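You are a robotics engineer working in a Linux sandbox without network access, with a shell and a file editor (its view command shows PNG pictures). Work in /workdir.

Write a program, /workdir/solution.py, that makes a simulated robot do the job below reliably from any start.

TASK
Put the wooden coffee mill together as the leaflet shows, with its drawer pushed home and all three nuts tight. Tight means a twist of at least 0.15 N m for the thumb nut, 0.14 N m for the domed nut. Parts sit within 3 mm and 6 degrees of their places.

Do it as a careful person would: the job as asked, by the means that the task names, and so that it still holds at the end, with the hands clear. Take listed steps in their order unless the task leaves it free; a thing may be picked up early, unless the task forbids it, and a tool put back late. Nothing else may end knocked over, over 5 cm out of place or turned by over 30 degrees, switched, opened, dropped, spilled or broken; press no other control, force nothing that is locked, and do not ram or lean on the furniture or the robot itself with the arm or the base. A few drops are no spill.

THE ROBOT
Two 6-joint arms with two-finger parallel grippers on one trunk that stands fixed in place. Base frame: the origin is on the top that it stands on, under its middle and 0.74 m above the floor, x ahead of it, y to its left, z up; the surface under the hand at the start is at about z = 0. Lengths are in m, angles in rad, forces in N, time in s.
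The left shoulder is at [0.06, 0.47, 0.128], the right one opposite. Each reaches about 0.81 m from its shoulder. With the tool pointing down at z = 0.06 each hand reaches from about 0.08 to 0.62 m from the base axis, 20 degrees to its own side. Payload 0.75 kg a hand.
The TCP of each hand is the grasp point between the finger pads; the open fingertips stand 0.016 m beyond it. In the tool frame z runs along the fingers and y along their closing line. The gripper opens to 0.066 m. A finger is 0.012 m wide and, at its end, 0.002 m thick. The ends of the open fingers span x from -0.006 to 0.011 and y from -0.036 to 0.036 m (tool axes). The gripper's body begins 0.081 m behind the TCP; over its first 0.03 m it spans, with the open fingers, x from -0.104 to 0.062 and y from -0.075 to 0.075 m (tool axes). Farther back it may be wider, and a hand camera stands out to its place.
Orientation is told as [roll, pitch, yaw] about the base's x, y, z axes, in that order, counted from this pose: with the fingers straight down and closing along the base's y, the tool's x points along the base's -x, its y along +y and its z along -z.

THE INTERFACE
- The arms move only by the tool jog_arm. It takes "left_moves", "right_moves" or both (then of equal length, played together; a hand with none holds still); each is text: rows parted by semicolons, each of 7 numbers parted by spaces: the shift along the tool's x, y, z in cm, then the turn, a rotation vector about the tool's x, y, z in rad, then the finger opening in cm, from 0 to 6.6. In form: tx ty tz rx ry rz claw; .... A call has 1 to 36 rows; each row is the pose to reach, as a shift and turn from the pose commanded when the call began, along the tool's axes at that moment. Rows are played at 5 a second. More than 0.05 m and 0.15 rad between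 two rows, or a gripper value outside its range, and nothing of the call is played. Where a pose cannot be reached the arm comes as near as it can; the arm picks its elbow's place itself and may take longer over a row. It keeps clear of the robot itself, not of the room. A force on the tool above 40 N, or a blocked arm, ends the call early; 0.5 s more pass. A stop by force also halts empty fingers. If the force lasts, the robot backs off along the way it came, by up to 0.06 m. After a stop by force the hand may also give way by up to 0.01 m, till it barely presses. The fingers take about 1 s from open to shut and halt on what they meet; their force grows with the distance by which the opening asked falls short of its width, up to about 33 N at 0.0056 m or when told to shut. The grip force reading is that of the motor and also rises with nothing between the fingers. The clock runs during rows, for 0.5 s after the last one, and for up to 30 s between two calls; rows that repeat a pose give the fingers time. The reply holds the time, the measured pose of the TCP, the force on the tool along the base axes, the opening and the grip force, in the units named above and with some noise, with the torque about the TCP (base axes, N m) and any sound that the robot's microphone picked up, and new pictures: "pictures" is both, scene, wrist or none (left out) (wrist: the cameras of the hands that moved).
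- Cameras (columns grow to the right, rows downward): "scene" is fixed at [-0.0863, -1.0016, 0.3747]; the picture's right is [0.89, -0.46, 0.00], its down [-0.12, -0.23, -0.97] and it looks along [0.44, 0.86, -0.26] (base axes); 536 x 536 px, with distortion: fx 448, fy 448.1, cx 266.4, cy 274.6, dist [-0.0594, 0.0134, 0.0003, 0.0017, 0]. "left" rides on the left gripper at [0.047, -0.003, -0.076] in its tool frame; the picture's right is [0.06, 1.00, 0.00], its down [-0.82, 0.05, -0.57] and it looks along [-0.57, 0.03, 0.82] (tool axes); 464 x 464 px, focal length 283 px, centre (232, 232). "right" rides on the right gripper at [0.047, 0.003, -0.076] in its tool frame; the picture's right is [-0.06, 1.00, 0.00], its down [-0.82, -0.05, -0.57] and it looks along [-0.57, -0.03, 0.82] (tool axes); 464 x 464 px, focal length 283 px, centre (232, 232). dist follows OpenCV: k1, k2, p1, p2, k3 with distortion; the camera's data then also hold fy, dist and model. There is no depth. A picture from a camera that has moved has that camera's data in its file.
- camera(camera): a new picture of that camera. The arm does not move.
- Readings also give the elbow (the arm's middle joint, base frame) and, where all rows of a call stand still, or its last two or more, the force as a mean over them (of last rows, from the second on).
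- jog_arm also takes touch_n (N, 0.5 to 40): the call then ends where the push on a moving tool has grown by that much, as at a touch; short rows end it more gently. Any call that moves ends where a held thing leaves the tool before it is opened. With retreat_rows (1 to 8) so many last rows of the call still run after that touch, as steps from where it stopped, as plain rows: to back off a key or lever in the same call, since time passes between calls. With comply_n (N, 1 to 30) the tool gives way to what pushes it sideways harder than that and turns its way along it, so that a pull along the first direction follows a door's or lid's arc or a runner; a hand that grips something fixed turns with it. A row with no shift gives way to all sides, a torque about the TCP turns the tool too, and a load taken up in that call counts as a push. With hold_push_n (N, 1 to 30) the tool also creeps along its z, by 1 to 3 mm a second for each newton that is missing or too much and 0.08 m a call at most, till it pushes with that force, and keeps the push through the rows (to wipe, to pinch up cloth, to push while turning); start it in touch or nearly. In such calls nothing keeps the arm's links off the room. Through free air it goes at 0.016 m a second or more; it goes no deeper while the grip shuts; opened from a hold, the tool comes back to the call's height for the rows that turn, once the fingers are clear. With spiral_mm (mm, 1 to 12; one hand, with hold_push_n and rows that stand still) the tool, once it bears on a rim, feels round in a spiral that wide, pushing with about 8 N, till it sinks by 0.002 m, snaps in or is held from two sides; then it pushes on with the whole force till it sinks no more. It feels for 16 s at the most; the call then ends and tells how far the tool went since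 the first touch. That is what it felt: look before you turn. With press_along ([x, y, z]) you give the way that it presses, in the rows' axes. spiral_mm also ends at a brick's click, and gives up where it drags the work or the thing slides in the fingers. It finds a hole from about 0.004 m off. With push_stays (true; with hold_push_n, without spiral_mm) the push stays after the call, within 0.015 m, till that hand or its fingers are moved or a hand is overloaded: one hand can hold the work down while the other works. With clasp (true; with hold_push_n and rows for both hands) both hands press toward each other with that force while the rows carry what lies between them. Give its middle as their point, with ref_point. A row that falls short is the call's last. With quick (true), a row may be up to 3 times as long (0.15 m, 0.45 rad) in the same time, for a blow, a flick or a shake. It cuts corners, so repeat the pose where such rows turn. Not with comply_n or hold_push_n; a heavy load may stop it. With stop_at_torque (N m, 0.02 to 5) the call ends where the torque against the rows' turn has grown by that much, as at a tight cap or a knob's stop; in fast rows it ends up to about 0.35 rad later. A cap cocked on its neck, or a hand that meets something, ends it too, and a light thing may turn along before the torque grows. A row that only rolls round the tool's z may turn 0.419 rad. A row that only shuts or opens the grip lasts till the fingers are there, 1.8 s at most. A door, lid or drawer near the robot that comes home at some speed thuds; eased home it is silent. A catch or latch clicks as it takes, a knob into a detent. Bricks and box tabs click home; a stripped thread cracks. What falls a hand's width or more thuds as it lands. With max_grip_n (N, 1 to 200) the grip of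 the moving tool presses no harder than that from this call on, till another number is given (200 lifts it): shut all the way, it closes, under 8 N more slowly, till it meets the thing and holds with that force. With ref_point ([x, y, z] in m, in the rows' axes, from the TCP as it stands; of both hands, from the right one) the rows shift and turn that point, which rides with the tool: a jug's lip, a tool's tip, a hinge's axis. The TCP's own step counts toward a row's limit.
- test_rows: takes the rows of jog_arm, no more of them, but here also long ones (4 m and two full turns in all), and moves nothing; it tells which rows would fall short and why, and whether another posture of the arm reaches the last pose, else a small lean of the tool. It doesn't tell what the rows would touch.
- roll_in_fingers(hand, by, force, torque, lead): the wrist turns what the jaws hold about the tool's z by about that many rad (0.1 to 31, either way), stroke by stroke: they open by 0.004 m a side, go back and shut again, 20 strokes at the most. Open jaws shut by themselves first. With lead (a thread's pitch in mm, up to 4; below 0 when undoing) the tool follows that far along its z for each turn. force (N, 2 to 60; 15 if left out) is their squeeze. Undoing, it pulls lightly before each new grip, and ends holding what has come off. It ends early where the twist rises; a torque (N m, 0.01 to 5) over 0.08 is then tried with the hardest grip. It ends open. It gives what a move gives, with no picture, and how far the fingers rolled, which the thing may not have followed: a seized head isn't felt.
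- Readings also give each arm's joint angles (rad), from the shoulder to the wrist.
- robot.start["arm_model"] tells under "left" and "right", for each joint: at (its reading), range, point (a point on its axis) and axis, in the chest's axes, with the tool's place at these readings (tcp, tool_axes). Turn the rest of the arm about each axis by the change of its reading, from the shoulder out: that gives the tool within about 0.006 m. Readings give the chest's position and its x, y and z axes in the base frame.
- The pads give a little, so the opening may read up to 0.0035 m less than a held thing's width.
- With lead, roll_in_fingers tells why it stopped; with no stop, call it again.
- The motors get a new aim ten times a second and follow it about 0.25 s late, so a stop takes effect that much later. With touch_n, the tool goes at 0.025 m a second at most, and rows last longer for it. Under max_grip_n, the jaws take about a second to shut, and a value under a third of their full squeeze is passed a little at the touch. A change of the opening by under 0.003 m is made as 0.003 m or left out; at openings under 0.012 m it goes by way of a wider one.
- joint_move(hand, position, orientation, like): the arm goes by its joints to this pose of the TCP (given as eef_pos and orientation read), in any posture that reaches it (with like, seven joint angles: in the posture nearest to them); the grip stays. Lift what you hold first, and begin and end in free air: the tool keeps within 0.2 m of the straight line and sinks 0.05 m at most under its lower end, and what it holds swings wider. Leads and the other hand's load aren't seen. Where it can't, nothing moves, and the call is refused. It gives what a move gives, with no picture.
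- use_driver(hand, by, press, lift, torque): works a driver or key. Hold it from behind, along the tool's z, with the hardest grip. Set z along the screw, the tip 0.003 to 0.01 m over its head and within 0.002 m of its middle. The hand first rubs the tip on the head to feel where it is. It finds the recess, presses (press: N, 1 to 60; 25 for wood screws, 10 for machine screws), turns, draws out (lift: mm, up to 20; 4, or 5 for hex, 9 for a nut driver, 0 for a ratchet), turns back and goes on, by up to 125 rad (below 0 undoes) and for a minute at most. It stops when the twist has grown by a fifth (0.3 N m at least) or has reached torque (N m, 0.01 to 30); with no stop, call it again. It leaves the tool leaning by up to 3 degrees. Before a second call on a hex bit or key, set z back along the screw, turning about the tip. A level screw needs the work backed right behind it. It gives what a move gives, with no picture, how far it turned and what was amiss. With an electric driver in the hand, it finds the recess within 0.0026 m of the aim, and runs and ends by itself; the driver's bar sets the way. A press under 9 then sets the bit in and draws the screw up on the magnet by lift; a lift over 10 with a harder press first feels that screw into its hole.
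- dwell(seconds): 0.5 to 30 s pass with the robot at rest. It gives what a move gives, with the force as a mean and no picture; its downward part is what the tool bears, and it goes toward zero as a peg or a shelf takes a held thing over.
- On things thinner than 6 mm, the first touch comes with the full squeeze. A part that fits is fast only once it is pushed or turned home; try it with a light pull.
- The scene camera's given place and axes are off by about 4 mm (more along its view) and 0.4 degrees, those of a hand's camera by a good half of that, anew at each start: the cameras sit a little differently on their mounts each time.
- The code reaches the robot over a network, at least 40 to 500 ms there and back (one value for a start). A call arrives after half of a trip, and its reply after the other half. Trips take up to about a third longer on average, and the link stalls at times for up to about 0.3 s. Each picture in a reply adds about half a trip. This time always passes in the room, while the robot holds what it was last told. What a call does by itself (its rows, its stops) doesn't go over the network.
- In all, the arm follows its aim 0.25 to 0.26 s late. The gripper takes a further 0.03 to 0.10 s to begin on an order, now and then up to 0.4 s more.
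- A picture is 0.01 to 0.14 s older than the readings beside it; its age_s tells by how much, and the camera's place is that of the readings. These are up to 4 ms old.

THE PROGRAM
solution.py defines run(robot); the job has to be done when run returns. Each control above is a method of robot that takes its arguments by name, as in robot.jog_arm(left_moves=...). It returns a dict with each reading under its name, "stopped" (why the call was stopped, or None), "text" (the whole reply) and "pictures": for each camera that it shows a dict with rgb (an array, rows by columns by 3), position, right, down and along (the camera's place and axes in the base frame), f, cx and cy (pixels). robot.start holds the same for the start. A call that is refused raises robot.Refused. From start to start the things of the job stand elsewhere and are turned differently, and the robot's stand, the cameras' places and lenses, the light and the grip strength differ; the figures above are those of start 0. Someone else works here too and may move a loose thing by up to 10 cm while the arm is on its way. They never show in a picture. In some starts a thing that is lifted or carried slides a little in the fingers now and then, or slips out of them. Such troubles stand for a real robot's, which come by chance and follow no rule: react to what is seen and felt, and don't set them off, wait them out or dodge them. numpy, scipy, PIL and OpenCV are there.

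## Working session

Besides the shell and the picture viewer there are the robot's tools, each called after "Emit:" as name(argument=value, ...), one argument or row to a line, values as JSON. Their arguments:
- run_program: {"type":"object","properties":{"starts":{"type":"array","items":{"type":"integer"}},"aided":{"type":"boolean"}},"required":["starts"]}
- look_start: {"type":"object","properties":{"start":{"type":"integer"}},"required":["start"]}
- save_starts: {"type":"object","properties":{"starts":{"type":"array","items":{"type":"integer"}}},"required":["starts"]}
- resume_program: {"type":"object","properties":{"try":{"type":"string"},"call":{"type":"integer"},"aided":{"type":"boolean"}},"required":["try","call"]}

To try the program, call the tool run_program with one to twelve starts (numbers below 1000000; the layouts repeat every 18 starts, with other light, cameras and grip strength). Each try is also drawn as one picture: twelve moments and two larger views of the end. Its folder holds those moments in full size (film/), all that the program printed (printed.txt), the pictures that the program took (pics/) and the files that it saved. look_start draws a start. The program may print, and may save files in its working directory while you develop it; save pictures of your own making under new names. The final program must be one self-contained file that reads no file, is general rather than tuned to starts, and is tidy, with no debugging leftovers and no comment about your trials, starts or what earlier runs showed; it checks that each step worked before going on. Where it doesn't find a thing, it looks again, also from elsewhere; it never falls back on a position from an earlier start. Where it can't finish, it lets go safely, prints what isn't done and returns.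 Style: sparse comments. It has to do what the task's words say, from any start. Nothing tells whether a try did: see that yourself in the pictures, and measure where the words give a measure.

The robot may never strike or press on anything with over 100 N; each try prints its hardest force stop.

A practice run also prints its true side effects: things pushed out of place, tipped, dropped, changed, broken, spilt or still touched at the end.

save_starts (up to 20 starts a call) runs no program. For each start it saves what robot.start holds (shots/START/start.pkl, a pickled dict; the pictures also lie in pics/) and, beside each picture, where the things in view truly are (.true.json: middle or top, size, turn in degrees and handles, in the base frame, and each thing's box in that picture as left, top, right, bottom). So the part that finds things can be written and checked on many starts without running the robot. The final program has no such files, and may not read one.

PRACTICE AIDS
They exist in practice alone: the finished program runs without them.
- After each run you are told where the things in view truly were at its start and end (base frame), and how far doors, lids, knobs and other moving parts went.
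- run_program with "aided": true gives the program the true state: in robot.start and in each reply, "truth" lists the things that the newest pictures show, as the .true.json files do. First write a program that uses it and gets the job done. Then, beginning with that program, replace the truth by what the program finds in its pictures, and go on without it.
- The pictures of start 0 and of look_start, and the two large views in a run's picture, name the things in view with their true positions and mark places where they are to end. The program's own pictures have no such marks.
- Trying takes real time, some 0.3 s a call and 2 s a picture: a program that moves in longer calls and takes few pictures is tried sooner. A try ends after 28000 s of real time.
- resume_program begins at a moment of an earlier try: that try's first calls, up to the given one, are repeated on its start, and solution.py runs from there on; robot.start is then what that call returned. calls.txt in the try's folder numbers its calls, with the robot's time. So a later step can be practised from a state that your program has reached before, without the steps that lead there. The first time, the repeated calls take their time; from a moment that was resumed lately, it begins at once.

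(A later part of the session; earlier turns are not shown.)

Emit:
run_program(
  starts=[212,213,214,215,216,217],
)

```text
start 212: the program ran to its end; ended at 1561 s after 658 calls; force stops 0; side effects: none; picture: runs/048_start212/film.png
truly, at the start (base frame, m): mill box middle [0.231, -0.081, 0.077], turned -92.0 degrees; grounds drawer middle [0.271, 0.313, 0.031], turned -95.0 degrees; burr ring middle [0.388, 0.319, 0.027], turned -95.0 degrees; burr shaft middle [0.365, 0.221, 0.075], turned -95.0 degrees; brass hopper middle [0.232, 0.181, 0.027], turned -95.0 degrees; shaft bridge middle [0.415, -0.33, 0.026], turned -90.0 degrees; notched collar middle [0.295, -0.42, 0.015], turned -90.0 degrees; mill crank middle [0.337, -0.324, 0.04], turned -90.0 degrees; domed nut middle [0.235, -0.37, 0.02], turned -90.0 degrees; thumb nut middle [0.245, -0.25, 0.016], turned -90.0 degrees; thumb nut middle [0.245, -0.31, 0.016], turned -90.0 degrees; box mill leaflet middle [0.607, -0.392, 0.133], turned -98.0 degrees; mill fittings board middle [0.325, -0.33, 0.011], turned -90.0 degrees; mill parts board middle [0.307, 0.245, 0.012], turned -95.0 degrees
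truly, at the end (base frame, m): mill box middle [0.258, -0.078, 0.077], turned -94.0 degrees; grounds drawer middle [0.238, -0.077, 0.031], turned -95.0 degrees; burr ring middle [0.26, -0.078, 0.092], turned -145.0 degrees; burr shaft middle [0.259, -0.079, 0.117], turned -104.0 degrees; brass hopper middle [0.26, -0.078, 0.116], turned -123.0 degrees; shaft bridge middle [0.259, -0.079, 0.138], turned -94.0 degrees; notched collar middle [0.259, -0.08, 0.154], turned -11.0 degrees; mill crank middle [0.256, -0.123, 0.177], turned -94.0 degrees; domed nut middle [0.259, -0.08, 0.179], turned -176.0 degrees; thumb nut middle [0.263, -0.028, 0.147], turned -52.0 degrees; thumb nut middle [0.255, -0.128, 0.147], turned -51.0 degrees; mill fittings board middle [0.325, -0.33, 0.011], turned -90.0 degrees; mill parts board middle [0.307, 0.245, 0.012], turned -95.0 degrees; box mill leaflet middle [0.607, -0.392, 0.133], turned -98.0 degrees
The mill is together.

start 213: the program ran to its end; ended at 1311 s after 579 calls; force stops 0; side effects: none; picture: runs/048_start213/film.png
truly, at the start (base frame, m): mill box middle [0.242, -0.041, 0.077], turned -110.0 degrees; grounds drawer middle [0.277, 0.272, 0.031], turned -95.0 degrees; burr ring middle [0.393, 0.276, 0.027], turned -95.0 degrees; burr shaft middle [0.369, 0.178, 0.075], turned -95.0 degrees; brass hopper middle [0.235, 0.14, 0.027], turned -95.0 degrees; shaft bridge middle [0.417, -0.341, 0.026], turned -82.0 degrees; notched collar middle [0.311, -0.447, 0.015], turned -82.0 degrees; mill crank middle [0.339, -0.346, 0.04], turned -82.0 degrees; domed nut middle [0.245, -0.406, 0.02], turned -82.0 degrees; thumb nut middle [0.238, -0.286, 0.016], turned -82.0 degrees; thumb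 nut middle [0.246, -0.345, 0.016], turned -82.0 degrees; mill fittings board middle [0.328, -0.354, 0.011], turned -82.0 degrees; box mill leaflet middle [0.608, -0.405, 0.133], turned -96.0 degrees; mill parts board middle [0.311, 0.203, 0.012], turned -95.0 degrees
truly, at the end (base frame, m): mill box middle [0.243, -0.047, 0.077], turned -112.0 degrees; grounds drawer middle [0.225, -0.039, 0.031], turned -112.0 degrees; burr ring middle [0.243, -0.047, 0.092], turned -132.0 degrees; burr shaft middle [0.244, -0.048, 0.117], turned -121.0 degrees; brass hopper middle [0.244, -0.047, 0.116], turned -126.0 degrees; shaft bridge middle [0.244, -0.048, 0.138], turned -112.0 degrees; notched collar middle [0.243, -0.049, 0.154], turned -40.0 degrees; mill crank middle [0.227, -0.089, 0.177], turned -112.0 degrees; domed nut middle [0.243, -0.049, 0.178], turned -179.0 degrees; thumb nut middle [0.225, -0.094, 0.147], turned -61.0 degrees; thumb nut middle [0.262, -0.001, 0.147], turned -49.0 degrees; mill fittings board middle [0.328, -0.354, 0.011], turned -82.0 degrees; mill parts board middle [0.311, 0.204, 0.012], turned -95.0 degrees; box mill leaflet middle [0.608, -0.405, 0.133], turned -96.0 degrees
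The mill is together.

start 214: the program ran to its end; ended at 2171 s after 948 calls; force stops 0; side effects: none; picture: runs/048_start214/film.png
truly, at the start (base frame, m): mill box middle [0.259, -0.036, 0.077], turned -116.0 degrees; grounds drawer middle [0.276, 0.31, 0.031], turned -89.0 degrees; burr ring middle [0.392, 0.328, 0.027], turned -89.0 degrees; burr shaft middle [0.379, 0.228, 0.075], turned -89.0 degrees; brass hopper middle [0.25, 0.175, 0.027], turned -89.0 degrees; shaft bridge middle [0.416, -0.307, 0.026], turned -97.0 degrees; notched collar middle [0.286, -0.382, 0.015], turned -97.0 degrees; mill crank middle [0.339, -0.291, 0.04], turned -97.0 degrees; domed nut middle [0.232, -0.325, 0.02], turned -97.0 degrees; thumb nut middle [0.257, -0.207, 0.016], turned -97.0 degrees; thumb nut middle [0.25, -0.267, 0.016], turned -97.0 degrees; mill fittings board middle [0.327, -0.296, 0.011], turned -97.0 degrees; mill parts board middle [0.319, 0.246, 0.012], turned -89.0 degrees; box mill leaflet middle [0.64, -0.384, 0.133], turned -90.0 degrees
truly, at the end (base frame, m): mill box middle [0.218, -0.083, 0.077], turned -132.0 degrees; grounds drawer middle [0.204, -0.069, 0.031], turned -132.0 degrees; burr ring middle [0.219, -0.084, 0.092], turned -142.0 degrees; burr shaft middle [0.219, -0.084, 0.117], turned -141.0 degrees; brass hopper middle [0.22, -0.084, 0.116], turned -157.0 degrees; shaft bridge middle [0.219, -0.084, 0.138], turned -132.0 degrees; notched collar middle [0.218, -0.085, 0.154], turned -54.0 degrees; mill crank middle [0.189, -0.117, 0.177], turned -132.0 degrees; domed nut middle [0.218, -0.085, 0.179], turned -154.0 degrees; thumb nut middle [0.252, -0.046, 0.147], turned -111.0 degrees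; thumb nut middle [0.186, -0.121, 0.147], turned -99.0 degrees; mill fittings board middle [0.327, -0.306, 0.011], turned -95.0 degrees; mill parts board middle [0.319, 0.246, 0.012], turned -89.0 degrees; box mill leaflet middle [0.64, -0.384, 0.133], turned -90.0 degrees
Trouble with the domed nut: the left hand was stopped: out of reach.
The mill is together.

start 215: the program ran to its end; ended at 305 s after 142 calls; force stops 0; side effects: none; picture: runs/048_start215/film.png
truly, at the start (base frame, m): mill box middle [0.231, -0.08, 0.077], turned -91.0 degrees; grounds drawer middle [0.273, 0.285, 0.031], turned -105.0 degrees; burr ring middle [0.388, 0.27, 0.027], turned -105.0 degrees; burr shaft middle [0.348, 0.177, 0.075], turned -105.0 degrees; brass hopper middle [0.21, 0.162, 0.027], turned -105.0 degrees; shaft bridge middle [0.417, -0.329, 0.026], turned -80.0 degrees; notched collar middle [0.314, -0.437, 0.015], turned -80.0 degrees; mill crank middle [0.339, -0.335, 0.04], turned -80.0 degrees; domed nut middle [0.246, -0.398, 0.02], turned -80.0 degrees; thumb nut middle [0.236, -0.278, 0.016], turned -80.0 degrees; thumb nut middle [0.246, -0.337, 0.016], turned -80.0 degrees; mill fittings board middle [0.328, -0.344, 0.011], turned -80.0 degrees; mill parts board middle [0.295, 0.212, 0.012], turned -105.0 degrees; box mill leaflet middle [0.617, -0.416, 0.133], turned -91.0 degrees
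truly, at the end (base frame, m): mill box middle [0.285, -0.067, 0.077], turned -86.0 degrees; grounds drawer middle [0.232, -0.071, 0.031], turned -84.0 degrees; burr ring middle [0.388, 0.27, 0.027], turned -105.0 degrees; burr shaft middle [0.348, 0.177, 0.075], turned -105.0 degrees; brass hopper middle [0.21, 0.162, 0.027], turned -105.0 degrees; shaft bridge middle [0.417, -0.329, 0.026], turned -80.0 degrees; notched collar middle [0.314, -0.437, 0.015], turned -80.0 degrees; mill crank middle [0.339, -0.335, 0.04], turned -80.0 degrees; domed nut middle [0.246, -0.398, 0.02], turned -80.0 degrees; thumb nut middle [0.236, -0.278, 0.016], turned -80.0 degrees; thumb nut middle [0.246, -0.337, 0.016], turned -80.0 degrees; mill fittings board middle [0.328, -0.344, 0.011], turned -80.0 degrees; mill parts board middle [0.295, 0.212, 0.012], turned -105.0 degrees; box mill leaflet middle [0.617, -0.416, 0.133], turned -91.0 degrees
Trouble with the drawer: the box is not where it was.
Trouble with the drawer: the left hand cannot reach there.
Trouble with the drawer: the left hand cannot reach there.
Trouble with the drawer: the left hand cannot reach there.
Trouble with the drawer: the left hand cannot reach there.
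Trouble with the drawer: the left hand cannot reach there.
Giving up: the drawer is not done.
Not done: drawer, burr ring, burr shaft, hopper, bridge, thumb nut, thumb nut, collar, crank, domed nut.

start 216: the program ran to its end; ended at 1600 s after 636 calls; force stops 0; side effects: none; picture: runs/048_start216/film.png
truly, at the start (base frame, m): mill box middle [0.219, -0.058, 0.077], turned -106.0 degrees; grounds drawer middle [0.283, 0.267, 0.031], turned -92.0 degrees; burr ring middle [0.399, 0.277, 0.027], turned -92.0 degrees; burr shaft middle [0.38, 0.178, 0.075], turned -92.0 degrees; shaft bridge middle [0.415, -0.33, 0.026], turned -90.0 degrees; notched collar middle [0.295, -0.42, 0.015], turned -90.0 degrees; mill crank middle [0.337, -0.324, 0.04], turned -90.0 degrees; domed nut middle [0.235, -0.37, 0.02], turned -90.0 degrees; thumb nut middle [0.245, -0.25, 0.016], turned -90.0 degrees; thumb nut middle [0.245, -0.31, 0.016], turned -90.0 degrees; mill fittings board middle [0.325, -0.33, 0.011], turned -90.0 degrees; box mill leaflet middle [0.622, -0.386, 0.133], turned -91.0 degrees; mill parts board middle [0.321, 0.201, 0.012], turned -92.0 degrees
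truly, at the end (base frame, m): mill box middle [0.237, -0.062, 0.077], turned -127.0 degrees; grounds drawer middle [0.222, -0.049, 0.031], turned -127.0 degrees; burr ring middle [0.238, -0.063, 0.092], turned -148.0 degrees; burr shaft middle [0.237, -0.064, 0.117], turned -137.0 degrees; brass hopper middle [0.239, -0.063, 0.116], turned -143.0 degrees; shaft bridge middle [0.237, -0.064, 0.138], turned -127.0 degrees; notched collar middle [0.237, -0.064, 0.154], turned -43.0 degrees; mill crank middle [0.211, -0.099, 0.177], turned -127.0 degrees; domed nut middle [0.237, -0.065, 0.178], turned 165.0 degrees; thumb nut middle [0.268, -0.023, 0.147], turned -127.0 degrees; thumb nut middle [0.207, -0.103, 0.147], turned -72.0 degrees; mill fittings board middle [0.325, -0.33, 0.011], turned -90.0 degrees; mill parts board middle [0.321, 0.201, 0.012], turned -92.0 degrees; box mill leaflet middle [0.622, -0.386, 0.133], turned -91.0 degrees
The mill is together.

start 217: the program ran to its end; ended at 2065 s after 829 calls; force stops 0; side effects: none; picture: runs/048_start217/film.png
truly, at the start (base frame, m): mill box middle [0.231, -0.03, 0.077], turned -102.0 degrees; grounds drawer middle [0.279, 0.268, 0.031], turned -89.0 degrees; burr ring middle [0.395, 0.285, 0.027], turned -89.0 degrees; burr shaft middle [0.382, 0.184, 0.075], turned -89.0 degrees; brass hopper middle [0.253, 0.132, 0.027], turned -89.0 degrees; shaft bridge middle [0.417, -0.333, 0.026], turned -89.0 degrees; notched collar middle [0.298, -0.424, 0.015], turned -89.0 degrees; mill crank middle [0.339, -0.327, 0.04], turned -89.0 degrees; domed nut middle [0.237, -0.375, 0.02], turned -89.0 degrees; thumb nut middle [0.246, -0.255, 0.016], turned -89.0 degrees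; thumb nut middle [0.247, -0.315, 0.016], turned -89.0 degrees; mill fittings board middle [0.327, -0.334, 0.011], turned -89.0 degrees; box mill leaflet middle [0.578, -0.438, 0.133], turned -92.0 degrees; mill parts board middle [0.321, 0.203, 0.012], turned -89.0 degrees
truly, at the end (base frame, m): mill box middle [0.246, -0.056, 0.077], turned -117.0 degrees; grounds drawer middle [0.229, -0.046, 0.031], turned -117.0 degrees; burr ring middle [0.247, -0.057, 0.092], turned -133.0 degrees; burr shaft middle [0.246, -0.058, 0.117], turned -125.0 degrees; brass hopper middle [0.247, -0.058, 0.116], turned -146.0 degrees; shaft bridge middle [0.246, -0.057, 0.138], turned -117.0 degrees; notched collar middle [0.246, -0.058, 0.154], turned -43.0 degrees; mill crank middle [0.227, -0.098, 0.177], turned -116.0 degrees; domed nut middle [0.246, -0.059, 0.179], turned 177.0 degrees; thumb nut middle [0.27, -0.012, 0.147], turned -85.0 degrees; thumb nut middle [0.224, -0.101, 0.147], turned -75.0 degrees; mill fittings board middle [0.327, -0.334, 0.011], turned -89.0 degrees; mill parts board middle [0.321, 0.203, 0.012], turned -89.0 degrees; box mill leaflet middle [0.578, -0.438, 0.133], turned -92.0 degrees
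Trouble with the burr ring: the burr ring is not where it was.
Trouble with the bridge: the bridge slipped out of the fingers.
The mill is together.
```

```bash
cd /workdir && wc -l dev/{geo,vis,parts,kin,arm,cell,job,fin}.py && cat b f q o s && cat dev/job.py | sed -n 1,420p
```

```text
    79 dev/geo.py
   282 dev/vis.py
   302 dev/parts.py
    58 dev/kin.py
   253 dev/arm.py
   414 dev/cell.py
   698 dev/job.py
    21 dev/fin.py
  2107 total
#!/bin/bash
# b MAIN [RUN STATE]
cd /workdir; for f in geo vis parts kin arm cell job dbg $1; do cat dev/$f.py; done > solution.py
if [ -n "$2" ]; then python3 - "$2" "$3" <<'P'
import pickle,glob,sys,base64,zlib
f=sorted(glob.glob(f'/workdir/runs/{sys.argv[1]}*/log.pkl'))[-1]; s=pickle.load(open(f,'rb'))['states'][sys.argv[2]]
open('/workdir/solution.py','a').write('RESUME=%r\n'%base64.b64encode(zlib.compress(s)).decode()); print(f,'call',pickle.loads(s)['call'])
P
fi
python3 dev/check.py
#!/usr/bin/env python3
# builds the final file
import re,subprocess
src=''.join(open(f'/workdir/dev/{f}.py').read() for f in 'geo vis parts kin arm cell job fin'.split())
src=re.sub(r'(?m)^ *(note|tell)\(.*\n','',src)
src=re.sub(r'\n{4,}','\n\n\n',src).rstrip()+'\n'
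open('/workdir/solution.py','w').write(src); subprocess.run(['python3','/workdir/dev/check.py'])
#!/usr/bin/env python3
# q RUN: short digest
import glob,sys,re
for f in sorted(glob.glob(f'/workdir/runs/{sys.argv[1]}*/out.txt')):
    print('##',f.split('/')[-2]); row=[]
    L=[re.sub(r' +',' ',re.sub(r' *<\d+ v\d+>','',l.strip())) for l in open(f)]
    def out(s):
        global row
        if row: print('  ',' '.join(row)); row=[]
        if s: print(s[:210])
    for l in L:
        m=re.match(r'\[(\d+)\] (\S+) ?(.*)',l); w=m.group(3).split() if m else []; k=m.group(2) if m else ''
        if l.startswith('TRUTH'):
            if prev=='inspect' or prev=='Trouble': out('   '+re.sub(r'TRUTH |mill box.*?(; |$)','',l))
        elif k=='plan': row.append('|%s %s'%(m.group(1),w[0][:6] if w[0]!='burr' else w[1]))
        elif k=='sunk': row.append('s'+w[1])
        elif k=='wiggle': row.append('w'+w[-1])
        elif k=='closed': F=w[-1]
        elif k=='run': row.append('rd'+w[-1])
        elif k=='stroke': row.append('%s%s'%(w[0][1:],'!' if w[1]=='True' else ''))
        elif k=='bear': row.append('B')
        elif k=='in': row.append('in')
        elif k=='drawer' and w[0]=='out': row.append('out'+w[1])
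        elif k=='crank': row.append('crank'+w[1])
        elif k=='load':
            a,b=map(float,w[0].split('/'))
            if b>a+0.05: row.append('slid')
            if max(a,b)<0.55: row.append('load%.2f'%max(a,b))
        elif k=='seated': 
            sc=float(next(x for x in w if re.match(r'0\.\d\d',x)))
            if sc<0.55: row.append('seated%.2f'%sc)
        elif k=='box':
            if w[0]=='off': row.append('off'+''.join(w[1:]).replace('.',' ')[:0])
            elif float(w[0])<0.55: row.append('box'+w[0])
        elif k=='refind':
            sc=float(next(x for x in w if re.match(r'-?0\.\d\d',x)))
            if sc<0.55: row.append('refind%.2f'%sc)
        elif k in('inspect','scan','turn'): out(l)
        elif k=='settled':
            if float(w[0])>=2: row.append('settle'+w[0])
        elif k in('survey','cal','fingers','key','drawer','find') or 'torque grew' in l or l.startswith(('== STATE','File','^','~','raise','try:','job.','self.','return','arm.')): pass
        else: out(l)
        prev=k or l.split(' ')[0]
    out('')
    T=[l for l in L if l.startswith('TRUTH')]
    print('   grip',F,'END',re.sub(r'grounds |burr |brass |shaft b|notched |mill |TRUTH ','',T[-1]) if T else '')
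#!/bin/bash
for f in /workdir/runs/$1*/out.txt; do echo "## $f"; sed 's/ *<[0-9]* v[0-9]*>//; s/  */ /g' $f | grep -v '^\[[0-9]*\] \(box 0\.[6-9]\|refind.* 0\.[5-9][0-9] \|fingers\)\|== STATE\|^ File\|^ [~^ ]*$' ; done
#!/usr/bin/env python3
# s RUN [scale] items: N = shown overlay (cropped), fN = shown overlay (full), vN = plain view
exec(open('/workdir/dev/tools2.py').read())
d=load(sys.argv[1]); ims=[]; scale=1; cols=4; gain=1
labels=[]
for a in sys.argv[2:]:
    if a[0]=='x': scale=int(a[1:]); continue
    if a[0]=='c': cols=int(a[1:]); continue
    if a[0]=='g': gain=float(a[1:]); continue
    labels.append(a)
    if a[0]=='v':
        a=a[1:].split(':'); im=np.clip(d['views'][int(a[0])]['rgb'][::-1,::-1]*float(gain),0,255).astype(np.uint8)
        if len(a)>1: x0,y0,x1,y1=map(int,a[1].split(',')); im=im[y0:y1,x0:x1]
        ims.append(cv2.resize(im,None,fx=scale,fy=scale,interpolation=cv2.INTER_CUBIC)); continue
    i,items,T,tag=d['shown'][int(a.lstrip('f'))]; v=mk(d,i); v.T=T
    ims.append(draw(v,[(globals()[n].shape,X) for n,X in items],scale,None if a[0]=='f' else 'auto',gain=gain,pad=15))
sheet(ims,cols=cols,labels=labels)
WIND = 2.85
ATTEMPTS = 6
TORQUES = (0.22, 0.22, 0.21, 0.2, 0.19, 0.18, 0.18, 0.18, 0.17, 0.17)
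MOUTH = shift(0, -0.133, 0.010)


class NoGrasp(Trouble):
    """A part cannot be taken to its place as it lies."""


def heading(T):
    return yaw_of(T @ pose(DOWN))


def way_out(part, T):
    """The way by which the hand at T comes and goes: straight up, or along its fingers from a part that lies aslant."""
    return UP if tilt_of(part.T) < 0.1 else -T[:3, 2]


def over_ground(distances, points):
    """The least of the hand points' distances, with more to spare far from the pads."""
    return (distances - 0.05 * np.linalg.norm(points - PADS[:3, 3], axis=1)).min()


class Job(Sight):
    """The steps of the leaflet."""
    way_back = None

    def strain(self, arm, T):
        return wrap(heading(T) - arm.bearing(T[:3, 3])) ** 2

    def spare(self, arm, T, opening, lift, skip):
        """Room round the hand at T, or -1 if it cannot get there from above."""
        q = arm.reach(shift(z=lift) @ T)
        if q is None or arm.reach(T, q) is None:
            return -1
        return self.room(apply(T, hand_points(opening)), skip)

    def leeway(self, arm, part, G, opening):
        """Room round the hand as it takes a part; where that has strayed, the ground and the way in count too."""
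        T = part.T @ G
        if sum(norm(difference(T, U) / (0.01, 0.01, 0.01, 0.3, 0.3, 0.3)) < 1 for U in part.misses) > 1:
            return -1
        if not part.astray:
            return self.spare(arm, T, opening, 0.04, [part])
        points, before = hand_points(opening), shift(*0.04 * way_out(part, T)) @ T
        room = over_ground(self.ground(apply(T, points)), points) if T[2, 2] < -0.4 else -1
        if room <= 0 or any(q is None or q[4] < 0.3 for q in (arm.reach(T), arm.reach(before))):
            return -1
        return min(room, self.spare(arm, T, opening, 0.04, [part]), self.room(apply(before, hand_points(OPEN)), [part]))

    def burden(self, arm, room, T):
        """What speaks against a pose that leaves the hand so much room and takes it as far as T."""
        if room <= 0:
            return np.inf
        return 300 * max(0, 0.004 - room) + 40 * max(0, arm.stretch(arm.reach(T)) - 0.575)

    def plan(self, arm, part):
        """The grasp and the seat that leave the arm room at both ends; a part in the hand keeps its grasp."""
        known, lift = {}, part.entries[0] + 0.02

        def once(T, rise, room):
            key = (T.round(4) + 0.0).tobytes()
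            if key not in known:
                known[key] = self.burden(arm, room(), shift(z=rise) @ T)
            return known[key]

        keyed_to = self.collar if part is self.crank else self.shaft
        key = spin(wrap(yaw_of(inv(self.box.T) @ keyed_to.T), np.pi / 2) if part.keyed else 0)
        grasps = [(inv(arm.load[1]), 0)] if arm.load else part.grasps()
        seats = [seat @ key for seat in part.seats()]
        options = [(2 * cost + 0.15 * self.strain(arm, part.T @ G) + 0.5 * self.strain(arm, self.box.T @ seat @ G),
                    G, seat) for G, cost in grasps for seat in seats]
        choice = np.inf, None, None
        for cost, G, seat in sorted(options, key=lambda o: o[0]):
            T = self.box.T @ seat @ G
            if cost < choice[0] and not arm.load:
                cost += once(part.T @ G, 0.04, lambda: self.leeway(arm, part, G, part.width + part.gap))
            if cost < choice[0]:
                cost += once(T, lift, lambda: self.spare(arm, T, part.width + 0.008, lift, [part]))
            if cost < choice[0]:
                choice = cost, G, seat
        if choice[1] is None:
            raise NoGrasp('there is no way to take the %s to its place' % part.name)
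        note('plan', part.name, 'cost %.2f' % choice[0], 'yaw', np.degrees([heading(part.T @ choice[1]), heading(self.box.T @ choice[2] @ choice[1])]).round(), 'lean', np.degrees(tilt_of(choice[1] @ pose(DOWN))).round())
        return choice[1:]

    def close_on(self, arm, goal, width, gap, up=UP):
        """Come down round something that wide and shut the fingers on it."""
        def height():
            return (arm.T - goal)[:3, 3] @ up

        arm.opening = min(width + gap, OPEN)
        arm.settle(shift(*0.016 * up) @ goal, 0.0006, back=0.008 * up)
        arm.go_on(shift(*0.005 * up) @ goal, 0.0015, learn=0.7)
        arm.go_on(goal)
        if height() > 0.0015:
            arm.go_on(shift(*-0.002 * up) @ goal)
        arm.relax(-0.4)
        if height() > 0.004:
            raise Trouble('the %s fingers met something' % arm.name)
        arm.grip(0)
        note('closed', (difference(arm.T, goal) * 1000).round(1)[:3], 'width', arm.width, arm.reply[arm.name + '_gripper_force'])
        if not max(width - 0.004, 0.0004) < arm.width < width + 0.004:
            arm.grip(min(width + gap, OPEN))
            arm.move(shift(*0.03 * up) @ arm.T, 0.005)
            raise Trouble('the %s fingers missed their hold' % arm.name)

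    def pick(self, arm, part, G, width):
        up, arm.opening = way_out(part, part.T @ G), OPEN
        part.misses.append(part.T @ G)
        part.T = self.sight_part(self.look_from(arm, shift(*0.04 * up) @ part.T @ G), part)
        arm.opening = np.clip(width + part.gap, 0.03, OPEN)
        arm.move(shift(*0.022 * up) @ part.T @ G, 0.008, hold=2)
        if norm(difference(self.sight_part(arm.look(), part), part.T)[:2]) > 0.003:
            raise Trouble('the %s has moved' % part.name)
        self.close_on(arm, part.T @ G, width, part.gap, up)
        part.misses.pop()
        grip = inv(arm.T) @ part.T
        grip[1, 3] = inv(G)[1, 3]
        arm.load, arm.grasped, part.origin = (part, grip), [grip], apply(part.T, part.middle)
        arm.move(shift(z=0.03) @ arm.T, 0.006)
        self.sight_load(arm, arm.look())

    def set_down(self, arm, T, gap=0.008):
        goal = T @ inv(arm.load[1])
        self.travel(arm, shift(z=0.03) @ goal)
        arm.settle(shift(z=0.016) @ goal, 0.0006)
        arm.go_on(shift(z=0.005) @ goal, 0.0015, learn=0.7)
        arm.go_on(goal)
        self.release(arm, gap)

    def release(self, arm, gap=0.008):
        part, grip = arm.load
        part.T, arm.load = arm.T @ grip, None
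        arm.opening = min(arm.width + 0.001 + gap, OPEN)
        arm.relax(0)
        arm.move(shift(*0.025 * way_out(part, arm.T)) @ arm.T, 0.005)

    def turnings(self, arm, part):
        """Ways to take a part as it lies and leave it on a flat top: (cost, hold, width, posture), the best first."""
        slants = [tool_pose((0, 0, 0), 0, lean) @ pose(rotation((roll, 0, 0)))
                  for lean in np.radians(np.arange(-55, 61, 5)) for roll in np.radians([0, 20, -20, 40, -40])]
        slants = [U for U in slants if U[2, 2] < -0.49]
        ups = np.array([U[2, :3] for U in slants])
        holds = [(G @ shift(z=-back), width, 60 * back) for G, width in part.holds for back in (0, 0.003)]
        lowest, options = {}, []
        for G, width, cost in holds + [(G, part.width, 0.0) for G, _ in part.grasps()]:
            T = part.T @ G
            if T[2, 2] > -0.49 or abs(T[2, 1]) > (0.45 if width > 0.003 else 0.9):
                continue
            if width not in lowest:
                points = hand_points(min(width + 0.016, OPEN))
                lowest[width] = np.array([over_ground(points @ up, points) for up in ups]) - 0.001
            foot = (apply(inv(G), part.shape.points) @ ups.T).min(0)
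            costs = (np.abs(np.arccos(np.clip(ups @ G[2, :3], -1, 1)) - part.goal)
                     + 100 * np.maximum(foot - lowest[width], 0)
                     + 0.3 * np.arccos(-ups[:, 2]) + 0.5 * np.abs(ups[:, 1]))
            k = costs.argmin()
            cost += costs[k] + 0.3 * np.arccos(-T[2, 2]) + abs(T[2, 1]) + 0.04 * self.strain(arm, T)
            options.append((cost, G, width, shift(z=-min(foot[k], lowest[width][k])) @ slants[k] @ inv(G)))
        return sorted(options, key=lambda o: o[0])

    def turn_over(self, arm, part):
        """Move a part that cannot be mounted from where it lies to a free spot, and leave it as upright as may be."""
        choice, options = (np.inf, None, None, None), self.turnings(arm, part)
        for graze in (0, 0.002, 0.005):
            for cost, G, width, posture in options:
                if cost < choice[0]:
                    room = self.leeway(arm, part, G, min(width + part.gap, OPEN)) + graze
                    cost += 0.3 * self.burden(arm, room, shift(z=0.04) @ part.T @ G)
                if cost < choice[0]:
                    choice = cost, G, width, posture
            if choice[0] < np.inf:
                break
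        _, G, width, posture = choice
        if G is None:
            raise Trouble('the %s lies where the fingers cannot take it' % part.name)
        spot = self.free_spot(arm, part, posture, G, min(width + 0.016, OPEN))
        note('turn over', part.name, 'cost %.2f' % choice[0], 'width', width, 'tilts', np.degrees([tilt_of(part.T), tilt_of(spot)]).round(), 'leans', np.degrees([tilt_of(X @ G @ pose(DOWN)) for X in (part.T, spot)]).round(), spot[:3, 3])
        self.pick(arm, part, G, width)
        self.set_down(arm, spot, 0.016)

    def free_spot(self, arm, part, posture, G, opening):
        """Where on its board a part may be put down in that posture; one that stays lying is laid across the arm."""
        def cost(T):
            along = T[:2, 2] @ spin(arm.bearing(T[:, 3]))[:2, 0]
            return 8 * norm((T - board.T)[:2, 3]) + 0.5 * self.strain(arm, T @ G) + part.goal * abs(along)

        board, grid = self.boards[arm.name], np.arange(-0.1, 0.11, 0.02)
        posture = shift(*-apply(posture, part.middle)[:2]) @ posture
        if board.T is None:
            raise Trouble('there is no board to put the %s on' % part.name)
        spots = [board.T @ spin(yaw, (x, y, BOARD)) @ posture for x in grid for y in grid for yaw in YAWS]
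        spots.sort(key=cost)
        for margin in (0.025, 0.01):
            for T in spots:
                local = apply(inv(board.T) @ T, part.points)
                if ((np.abs(local[:, :2]) > board.solids[0][3:5] - margin).any()
                        or self.room(apply(T, part.points), [part]) < margin
                        or any(distance(local, s).min() < margin for s in board.solids[1:])):
                    continue
                hand = apply(inv(board.T) @ T @ G, hand_points(opening))
                if (all(distance(hand, s).min() > 0.005 for s in board.solids[1:])
                        and self.spare(arm, T @ G, opening, 0.04, [part]) > 0.008 and arm.reach(T @ G)[4] > 0.35):
                    return T
        raise Trouble('there is no free spot for the %s' % part.name)

    def retrieve(self, arm, part):
        """Find a part that has strayed, and turn it over until it can be taken to its place."""
        for _ in range(5):
            axis = UP if part.T is None else part.T[:3, 2]
            self.find(arm, part)
            if part.reversible and part.T[:3, 2] @ axis < 0:
                part.reverse()
            tell(NAMES[part.name], 'mill box')
            part.mounted = part.engaged(inv(self.box.T @ part.seat) @ part.T)
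            if part.mounted or self.takeable(arm, part):
                return
            self.turn_over(arm, part)
        raise Trouble('the %s does not come upright' % part.name)

    def takeable(self, arm, part):
        if part is self.drawer:
            return any(self.leeway(arm, part, G, 0.02) > 0.002 for G, _ in part.grasps())
        try:
            return bool(self.plan(arm, part))
        except NoGrasp:
            return False

    def slide_box(self, goal):
        """Hold the box's top between its bore and its edge, and slide it to goal."""
        for _ in range(3):
            miss = difference(self.box.T, goal)
            note('box off', (miss * 1000).round(1)[[0, 1, 5]])
            if norm(miss[:2]) < 0.005 and abs(miss[5]) < 0.06:
                return
            options = [(max(self.strain(arm, B @ G) for B in (self.box.T, goal)) + (arm is self.right), arm, G)
                       for arm in self.arms.values() for G, _ in self.box.grasps()
                       if all(self.spare(arm, B @ G, 0.058, 0.04, [self.box, self.drawer]) > 0.008
                              for B in (self.box.T, goal))]
            if not options:
                raise Trouble('neither hand can move the box')
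            _, arm, G = min(options, key=lambda o: o[0])
            self.park(self.left if arm is self.right else self.right)
            arm.opening = OPEN
            B = self.sight_box(self.look_from(arm, shift(z=0.04) @ self.box.T @ G))
            self.close_on(arm, B @ G, self.box.width, self.box.gap)
            hold = inv(self.box.T) @ arm.T
            arm.move(goal @ hold, 0.004)
            arm.opening = 0.056
            arm.relax(0)
            self.move_box(arm.T @ inv(hold))
            arm.move(shift(z=0.04) @ arm.T, 0.008)
            self.sight_box(arm.look())

    def box_poses(self):
        """Poses of the box that suit both hands, the nearest to where it was found first."""
        moves = [(x, y, turn) for x in np.arange(-0.03, 0.09, 0.014) for y in np.arange(-0.108, 0.07, 0.012)
                 for turn in np.radians([0, -10, -20, 10, 20])]
        moves.sort(key=lambda m: np.hypot(*m[:2]) / 0.02 + abs(m[2]) / 0.25)
        poses = (moved(self.home, np.array([x, y, 0, 0, 0, turn])) for x, y, turn in moves)
        return (B for B in poses if self.workable(B, 0.01))

    def workable(self, B, margin=0.0):
        """Whether the left hand reaches the middle of a box at B, and the right hand its far post."""
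        middle = B[:2, 3] - self.left.chain.shoulder[:2]
        post = (apply(B, (-0.05, 0, 0)) - self.right.chain.shoulder)[:2]
        return norm(middle) < 0.592 - margin and norm(post) < 0.525 - margin

    def pusher(self, B, x, out, gap):
        """The tool pose with the shut fingers gap short of the drawer's front; it leans back to pass under the top."""
        lean = np.interp(out, (0, 0.045), (0.4, 0.2))
        return B @ shift(y=-out - gap) @ Drawer.seat @ pinch(np.copysign(25, x), 12 * lean - 53, 25, np.pi / 2, lean)

    def drawer_grasp(self, B, margin):
        """A grasp that takes the drawer into a box at B, or None."""
        arm, skip = self.left, [self.drawer, self.box]
        if self.room(apply(B @ MOUTH, self.drawer.points), skip) < margin:
            return None
        for G, _ in self.drawer.grasps():
            poses = [B @ MOUTH @ G] + [self.pusher(B, G[0, 3], out, 0.008) for out in (0.045, 0)]
            if (all(self.spare(arm, T, 0.02, 0.05, skip) > margin + 0.006 for T in poses)
                    and self.leeway(arm, self.drawer, G, 0.02) > 0.002):
                return G
        return None

    def fit_drawer(self):
        arm, drawer = self.left, self.drawer
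        poses = (B for B in self.box_poses() if self.drawer_grasp(B, 0.014) is not None)
        while (G := self.drawer_grasp(self.box.T, 0.007)) is None or not self.workable(self.box.T):
            goal = next(poses, None)
            if goal is None:
                raise Trouble('there is no room in front of the box for the drawer')
            self.slide_box(goal)
        note('drawer grasp', G[:3, 3], np.degrees(tilt_of(G @ pose(DOWN))))
        self.park(self.right)
        arm.opening = OPEN
        B = self.sight_box(self.look_from(arm, shift(z=0.02) @ self.box.T @ MOUTH @ G))
        watched = self.sight_box(self.right.look())
        drawer.side = G[0, 3]
        self.pick(arm, drawer, G, drawer.width)
        self.travel(arm, B @ shift(z=0.04) @ MOUTH @ inv(arm.load[1]))
        try:
            self.enter_drawer(arm, B, watched)
        except Trouble:
            if arm.load:
                arm.move(self.box.T @ shift(y=-0.005, z=0.002) @ MOUTH @ inv(arm.load[1]), 0.005)
            raise
        drawer.mounted = True
        self.release(arm)

    def enter_drawer(self, arm, B, watched):
        """Slide the drawer in the hand into the box at B, while the other camera watches whether that gives way."""
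        def at(x, y, z=0.0):
            return B @ shift(x, y - 0.063, 0.010 + z) @ inv(arm.load[1])

        for x in (0, 0.001, -0.001, 0.002, -0.002):
            arm.move(at(x, -0.068, 0.012), 0.006)
            before, watched = watched, self.sight_box(self.right.look())
            B = watched @ inv(before) @ B if norm(difference(watched, before)[:2]) > 0.002 else B
            self.sight_load(arm, arm.look())
            arm.settle(at(x, -0.060, 0.003), 0.0005, 0.0012, back=B[:3, :3] @ (0, -0.004, 0.006))
            arm.go_on(at(x, -0.057, -0.001))
            tell('drawer', 'mill box')
            arm.go_on(at(x, -0.043, -0.001))
            pushed = difference(self.sight_box(self.right.look()), watched)
            note('in', (B[:3, :3].T @ difference(arm.T, at(x, -0.043))[:3] * 1000).round(1), (pushed * 1000).round(1))
            if norm((difference(arm.T, at(x, -0.043)) - pushed)[:2]) < 0.005:
                return arm.go_on(at(x, -0.017 - inv(arm.load[1])[1, 3]), 0.003)
            arm.move(at(x, -0.066), 0.003)
        raise Trouble('the drawer does not go in')

    def sight_drawer(self, view):
        """How far the drawer stands out of the box."""
        B = self.sight_box(view)
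        found = best(fit([view], Drawer.mark, B @ shift(y=-out) @ Drawer.seat,
                         freedom(B, (0.7, 3, 0.5 + 40 * out), (0.3 + 50 * out, 0.3, 0.7)),
                         [(Box.shape, B)], (6, 4, 2.5)) for out in np.arange(0, 0.08, 0.005))
        out = -(inv(B @ Drawer.seat) @ found.T)[1, 3]
        note('drawer out %.1f' % (out * 1000), '%.2f' % found.score, found.count, show=(view, [(Drawer.shape, found.T), (Box.shape, B)]))
        if found.score < FOUND:
            self.drawer.mounted = False
            raise Trouble('the drawer is not in the box')
        self.drawer.T = self.box.T @ shift(y=-out) @ Drawer.seat
        return out

    def push_drawer(self):
        arm, x = self.left, self.drawer.side
        out = -(inv(self.box.T @ Drawer.seat) @ self.drawer.T)[1, 3]
        for _ in range(5):
            arm.opening = OPEN
            above = shift(z=0.04) @ self.pusher(self.box.T, x, out, 0.008 + max(0, 0.03 - out))
            out = self.sight_drawer(self.look_from(arm, above))
            tell('drawer', 'mill box')
            if out < 0.0012:
                return
            arm.grip(0)
            arm.move(self.pusher(self.box.T, x, out, 0.008), 0.006)
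            arm.move(self.pusher(self.box.T, x, 0, -0.004), 0.002)
            arm.move(shift(z=0.01) @ self.pusher(self.box.T, x, 0, 0.015), 0.006)
            out, self.drawer.T = 0, self.box.T @ Drawer.seat
        raise Trouble('the drawer does not go home')

    def overlook(self, arm, T):
        """A clear pose over T, drawn back until the camera has the near edge of the box's top in view."""
        for rise in np.arange(0, 0.1, 0.01):
            camera = shift(z=rise) @ T @ arm.mount
            ray = camera[:3, :3] @ (0, -0.8, 1)
            near = camera[:3, 3] + ray * (0.095 - camera[2, 3]) / ray[2]
            ahead = spin(heading(T))[:3, 0]
            back = shift(*-ahead * max(0, (near - self.box.T[:3, 3]) @ ahead + 0.095)) @ shift(z=rise) @ T
            if self.clear(arm, arm.reach(back)):
                return back
        return T

    def sink(self, arm, goal, height, lowest):
        """Lower the tool from height over goal until it is held up; tells how high it then is."""
        while True:
            before = arm.T[2, 3]
            height -= 0.005
            arm.go_on(shift(z=height) @ goal)
            reached = arm.T[2, 3] - goal[2, 3]
            halted = reached - height > 0.008 and before - arm.T[2, 3] < 0.001
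            if reached < lowest or halted or reached - height > 0.014:
                note('sunk to %.1f' % (reached * 1000), (difference(arm.T, goal) * 1000).round(1)[[0, 1, 3, 4, 5]])
                return reached

    def place(self, arm, part, seat):
        """Lower the part in the hand on to its seat, or on to its thread."""
        def goal(height=0.0):
            return shift(z=height) @ B @ seat @ inv(arm.load[1])

        B, top, height = self.box.T, part.entries[0] + 0.02, part.entries[-1] + 0.004
        for attempt in range(6):
            view = self.look_from(arm, self.overlook(arm, goal(top)))
            self.sight_load(arm, view)
            B = self.sight_box(view)
            if self.spare(arm, goal(), arm.width, top, [part]) <= (0 if part.keyed else 0.003):
                seat = self.plan(arm, part)[1]
            over = self.route(arm, goal(top), 0.02)
            arm.follow(over + arm.line(goal(height + 0.01), 0.008, over[-1])[1:], learn=0)
            view = arm.look()
            self.sight_load(arm, view)
            B = self.sight_box(view, B) @ spin(2.2 * attempt) @ shift(0.0008 * (attempt > 1)) @ spin(-2.2 * attempt)
            arm.settle(goal(height))
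            reached = self.sink(arm, goal(), height, part.thread - 0.003)
            for turn in (0.3, -0.6, 0.9, -1.2, 1.45) if part.keyed else ():
                if 0.005 < reached < part.entries[0] - 0.005:
                    arm.roll(turn, 0.06)
                    seat = seat @ spin(-turn)
                    before, reached = reached, arm.T[2, 3] - goal()[2, 3]
                    note('wiggle', turn, 'reached %.1f' % (reached * 1000))
                    if reached < before - 0.002:
                        arm.goal = arm.line(goal(reached))[-1]
                        reached = self.sink(arm, goal(), reached, -0.003)
            if reached < part.thread + 0.0035:
                return
            arm.relax(0)
            arm.move(shift(z=top - reached) @ arm.T, 0.006)
```

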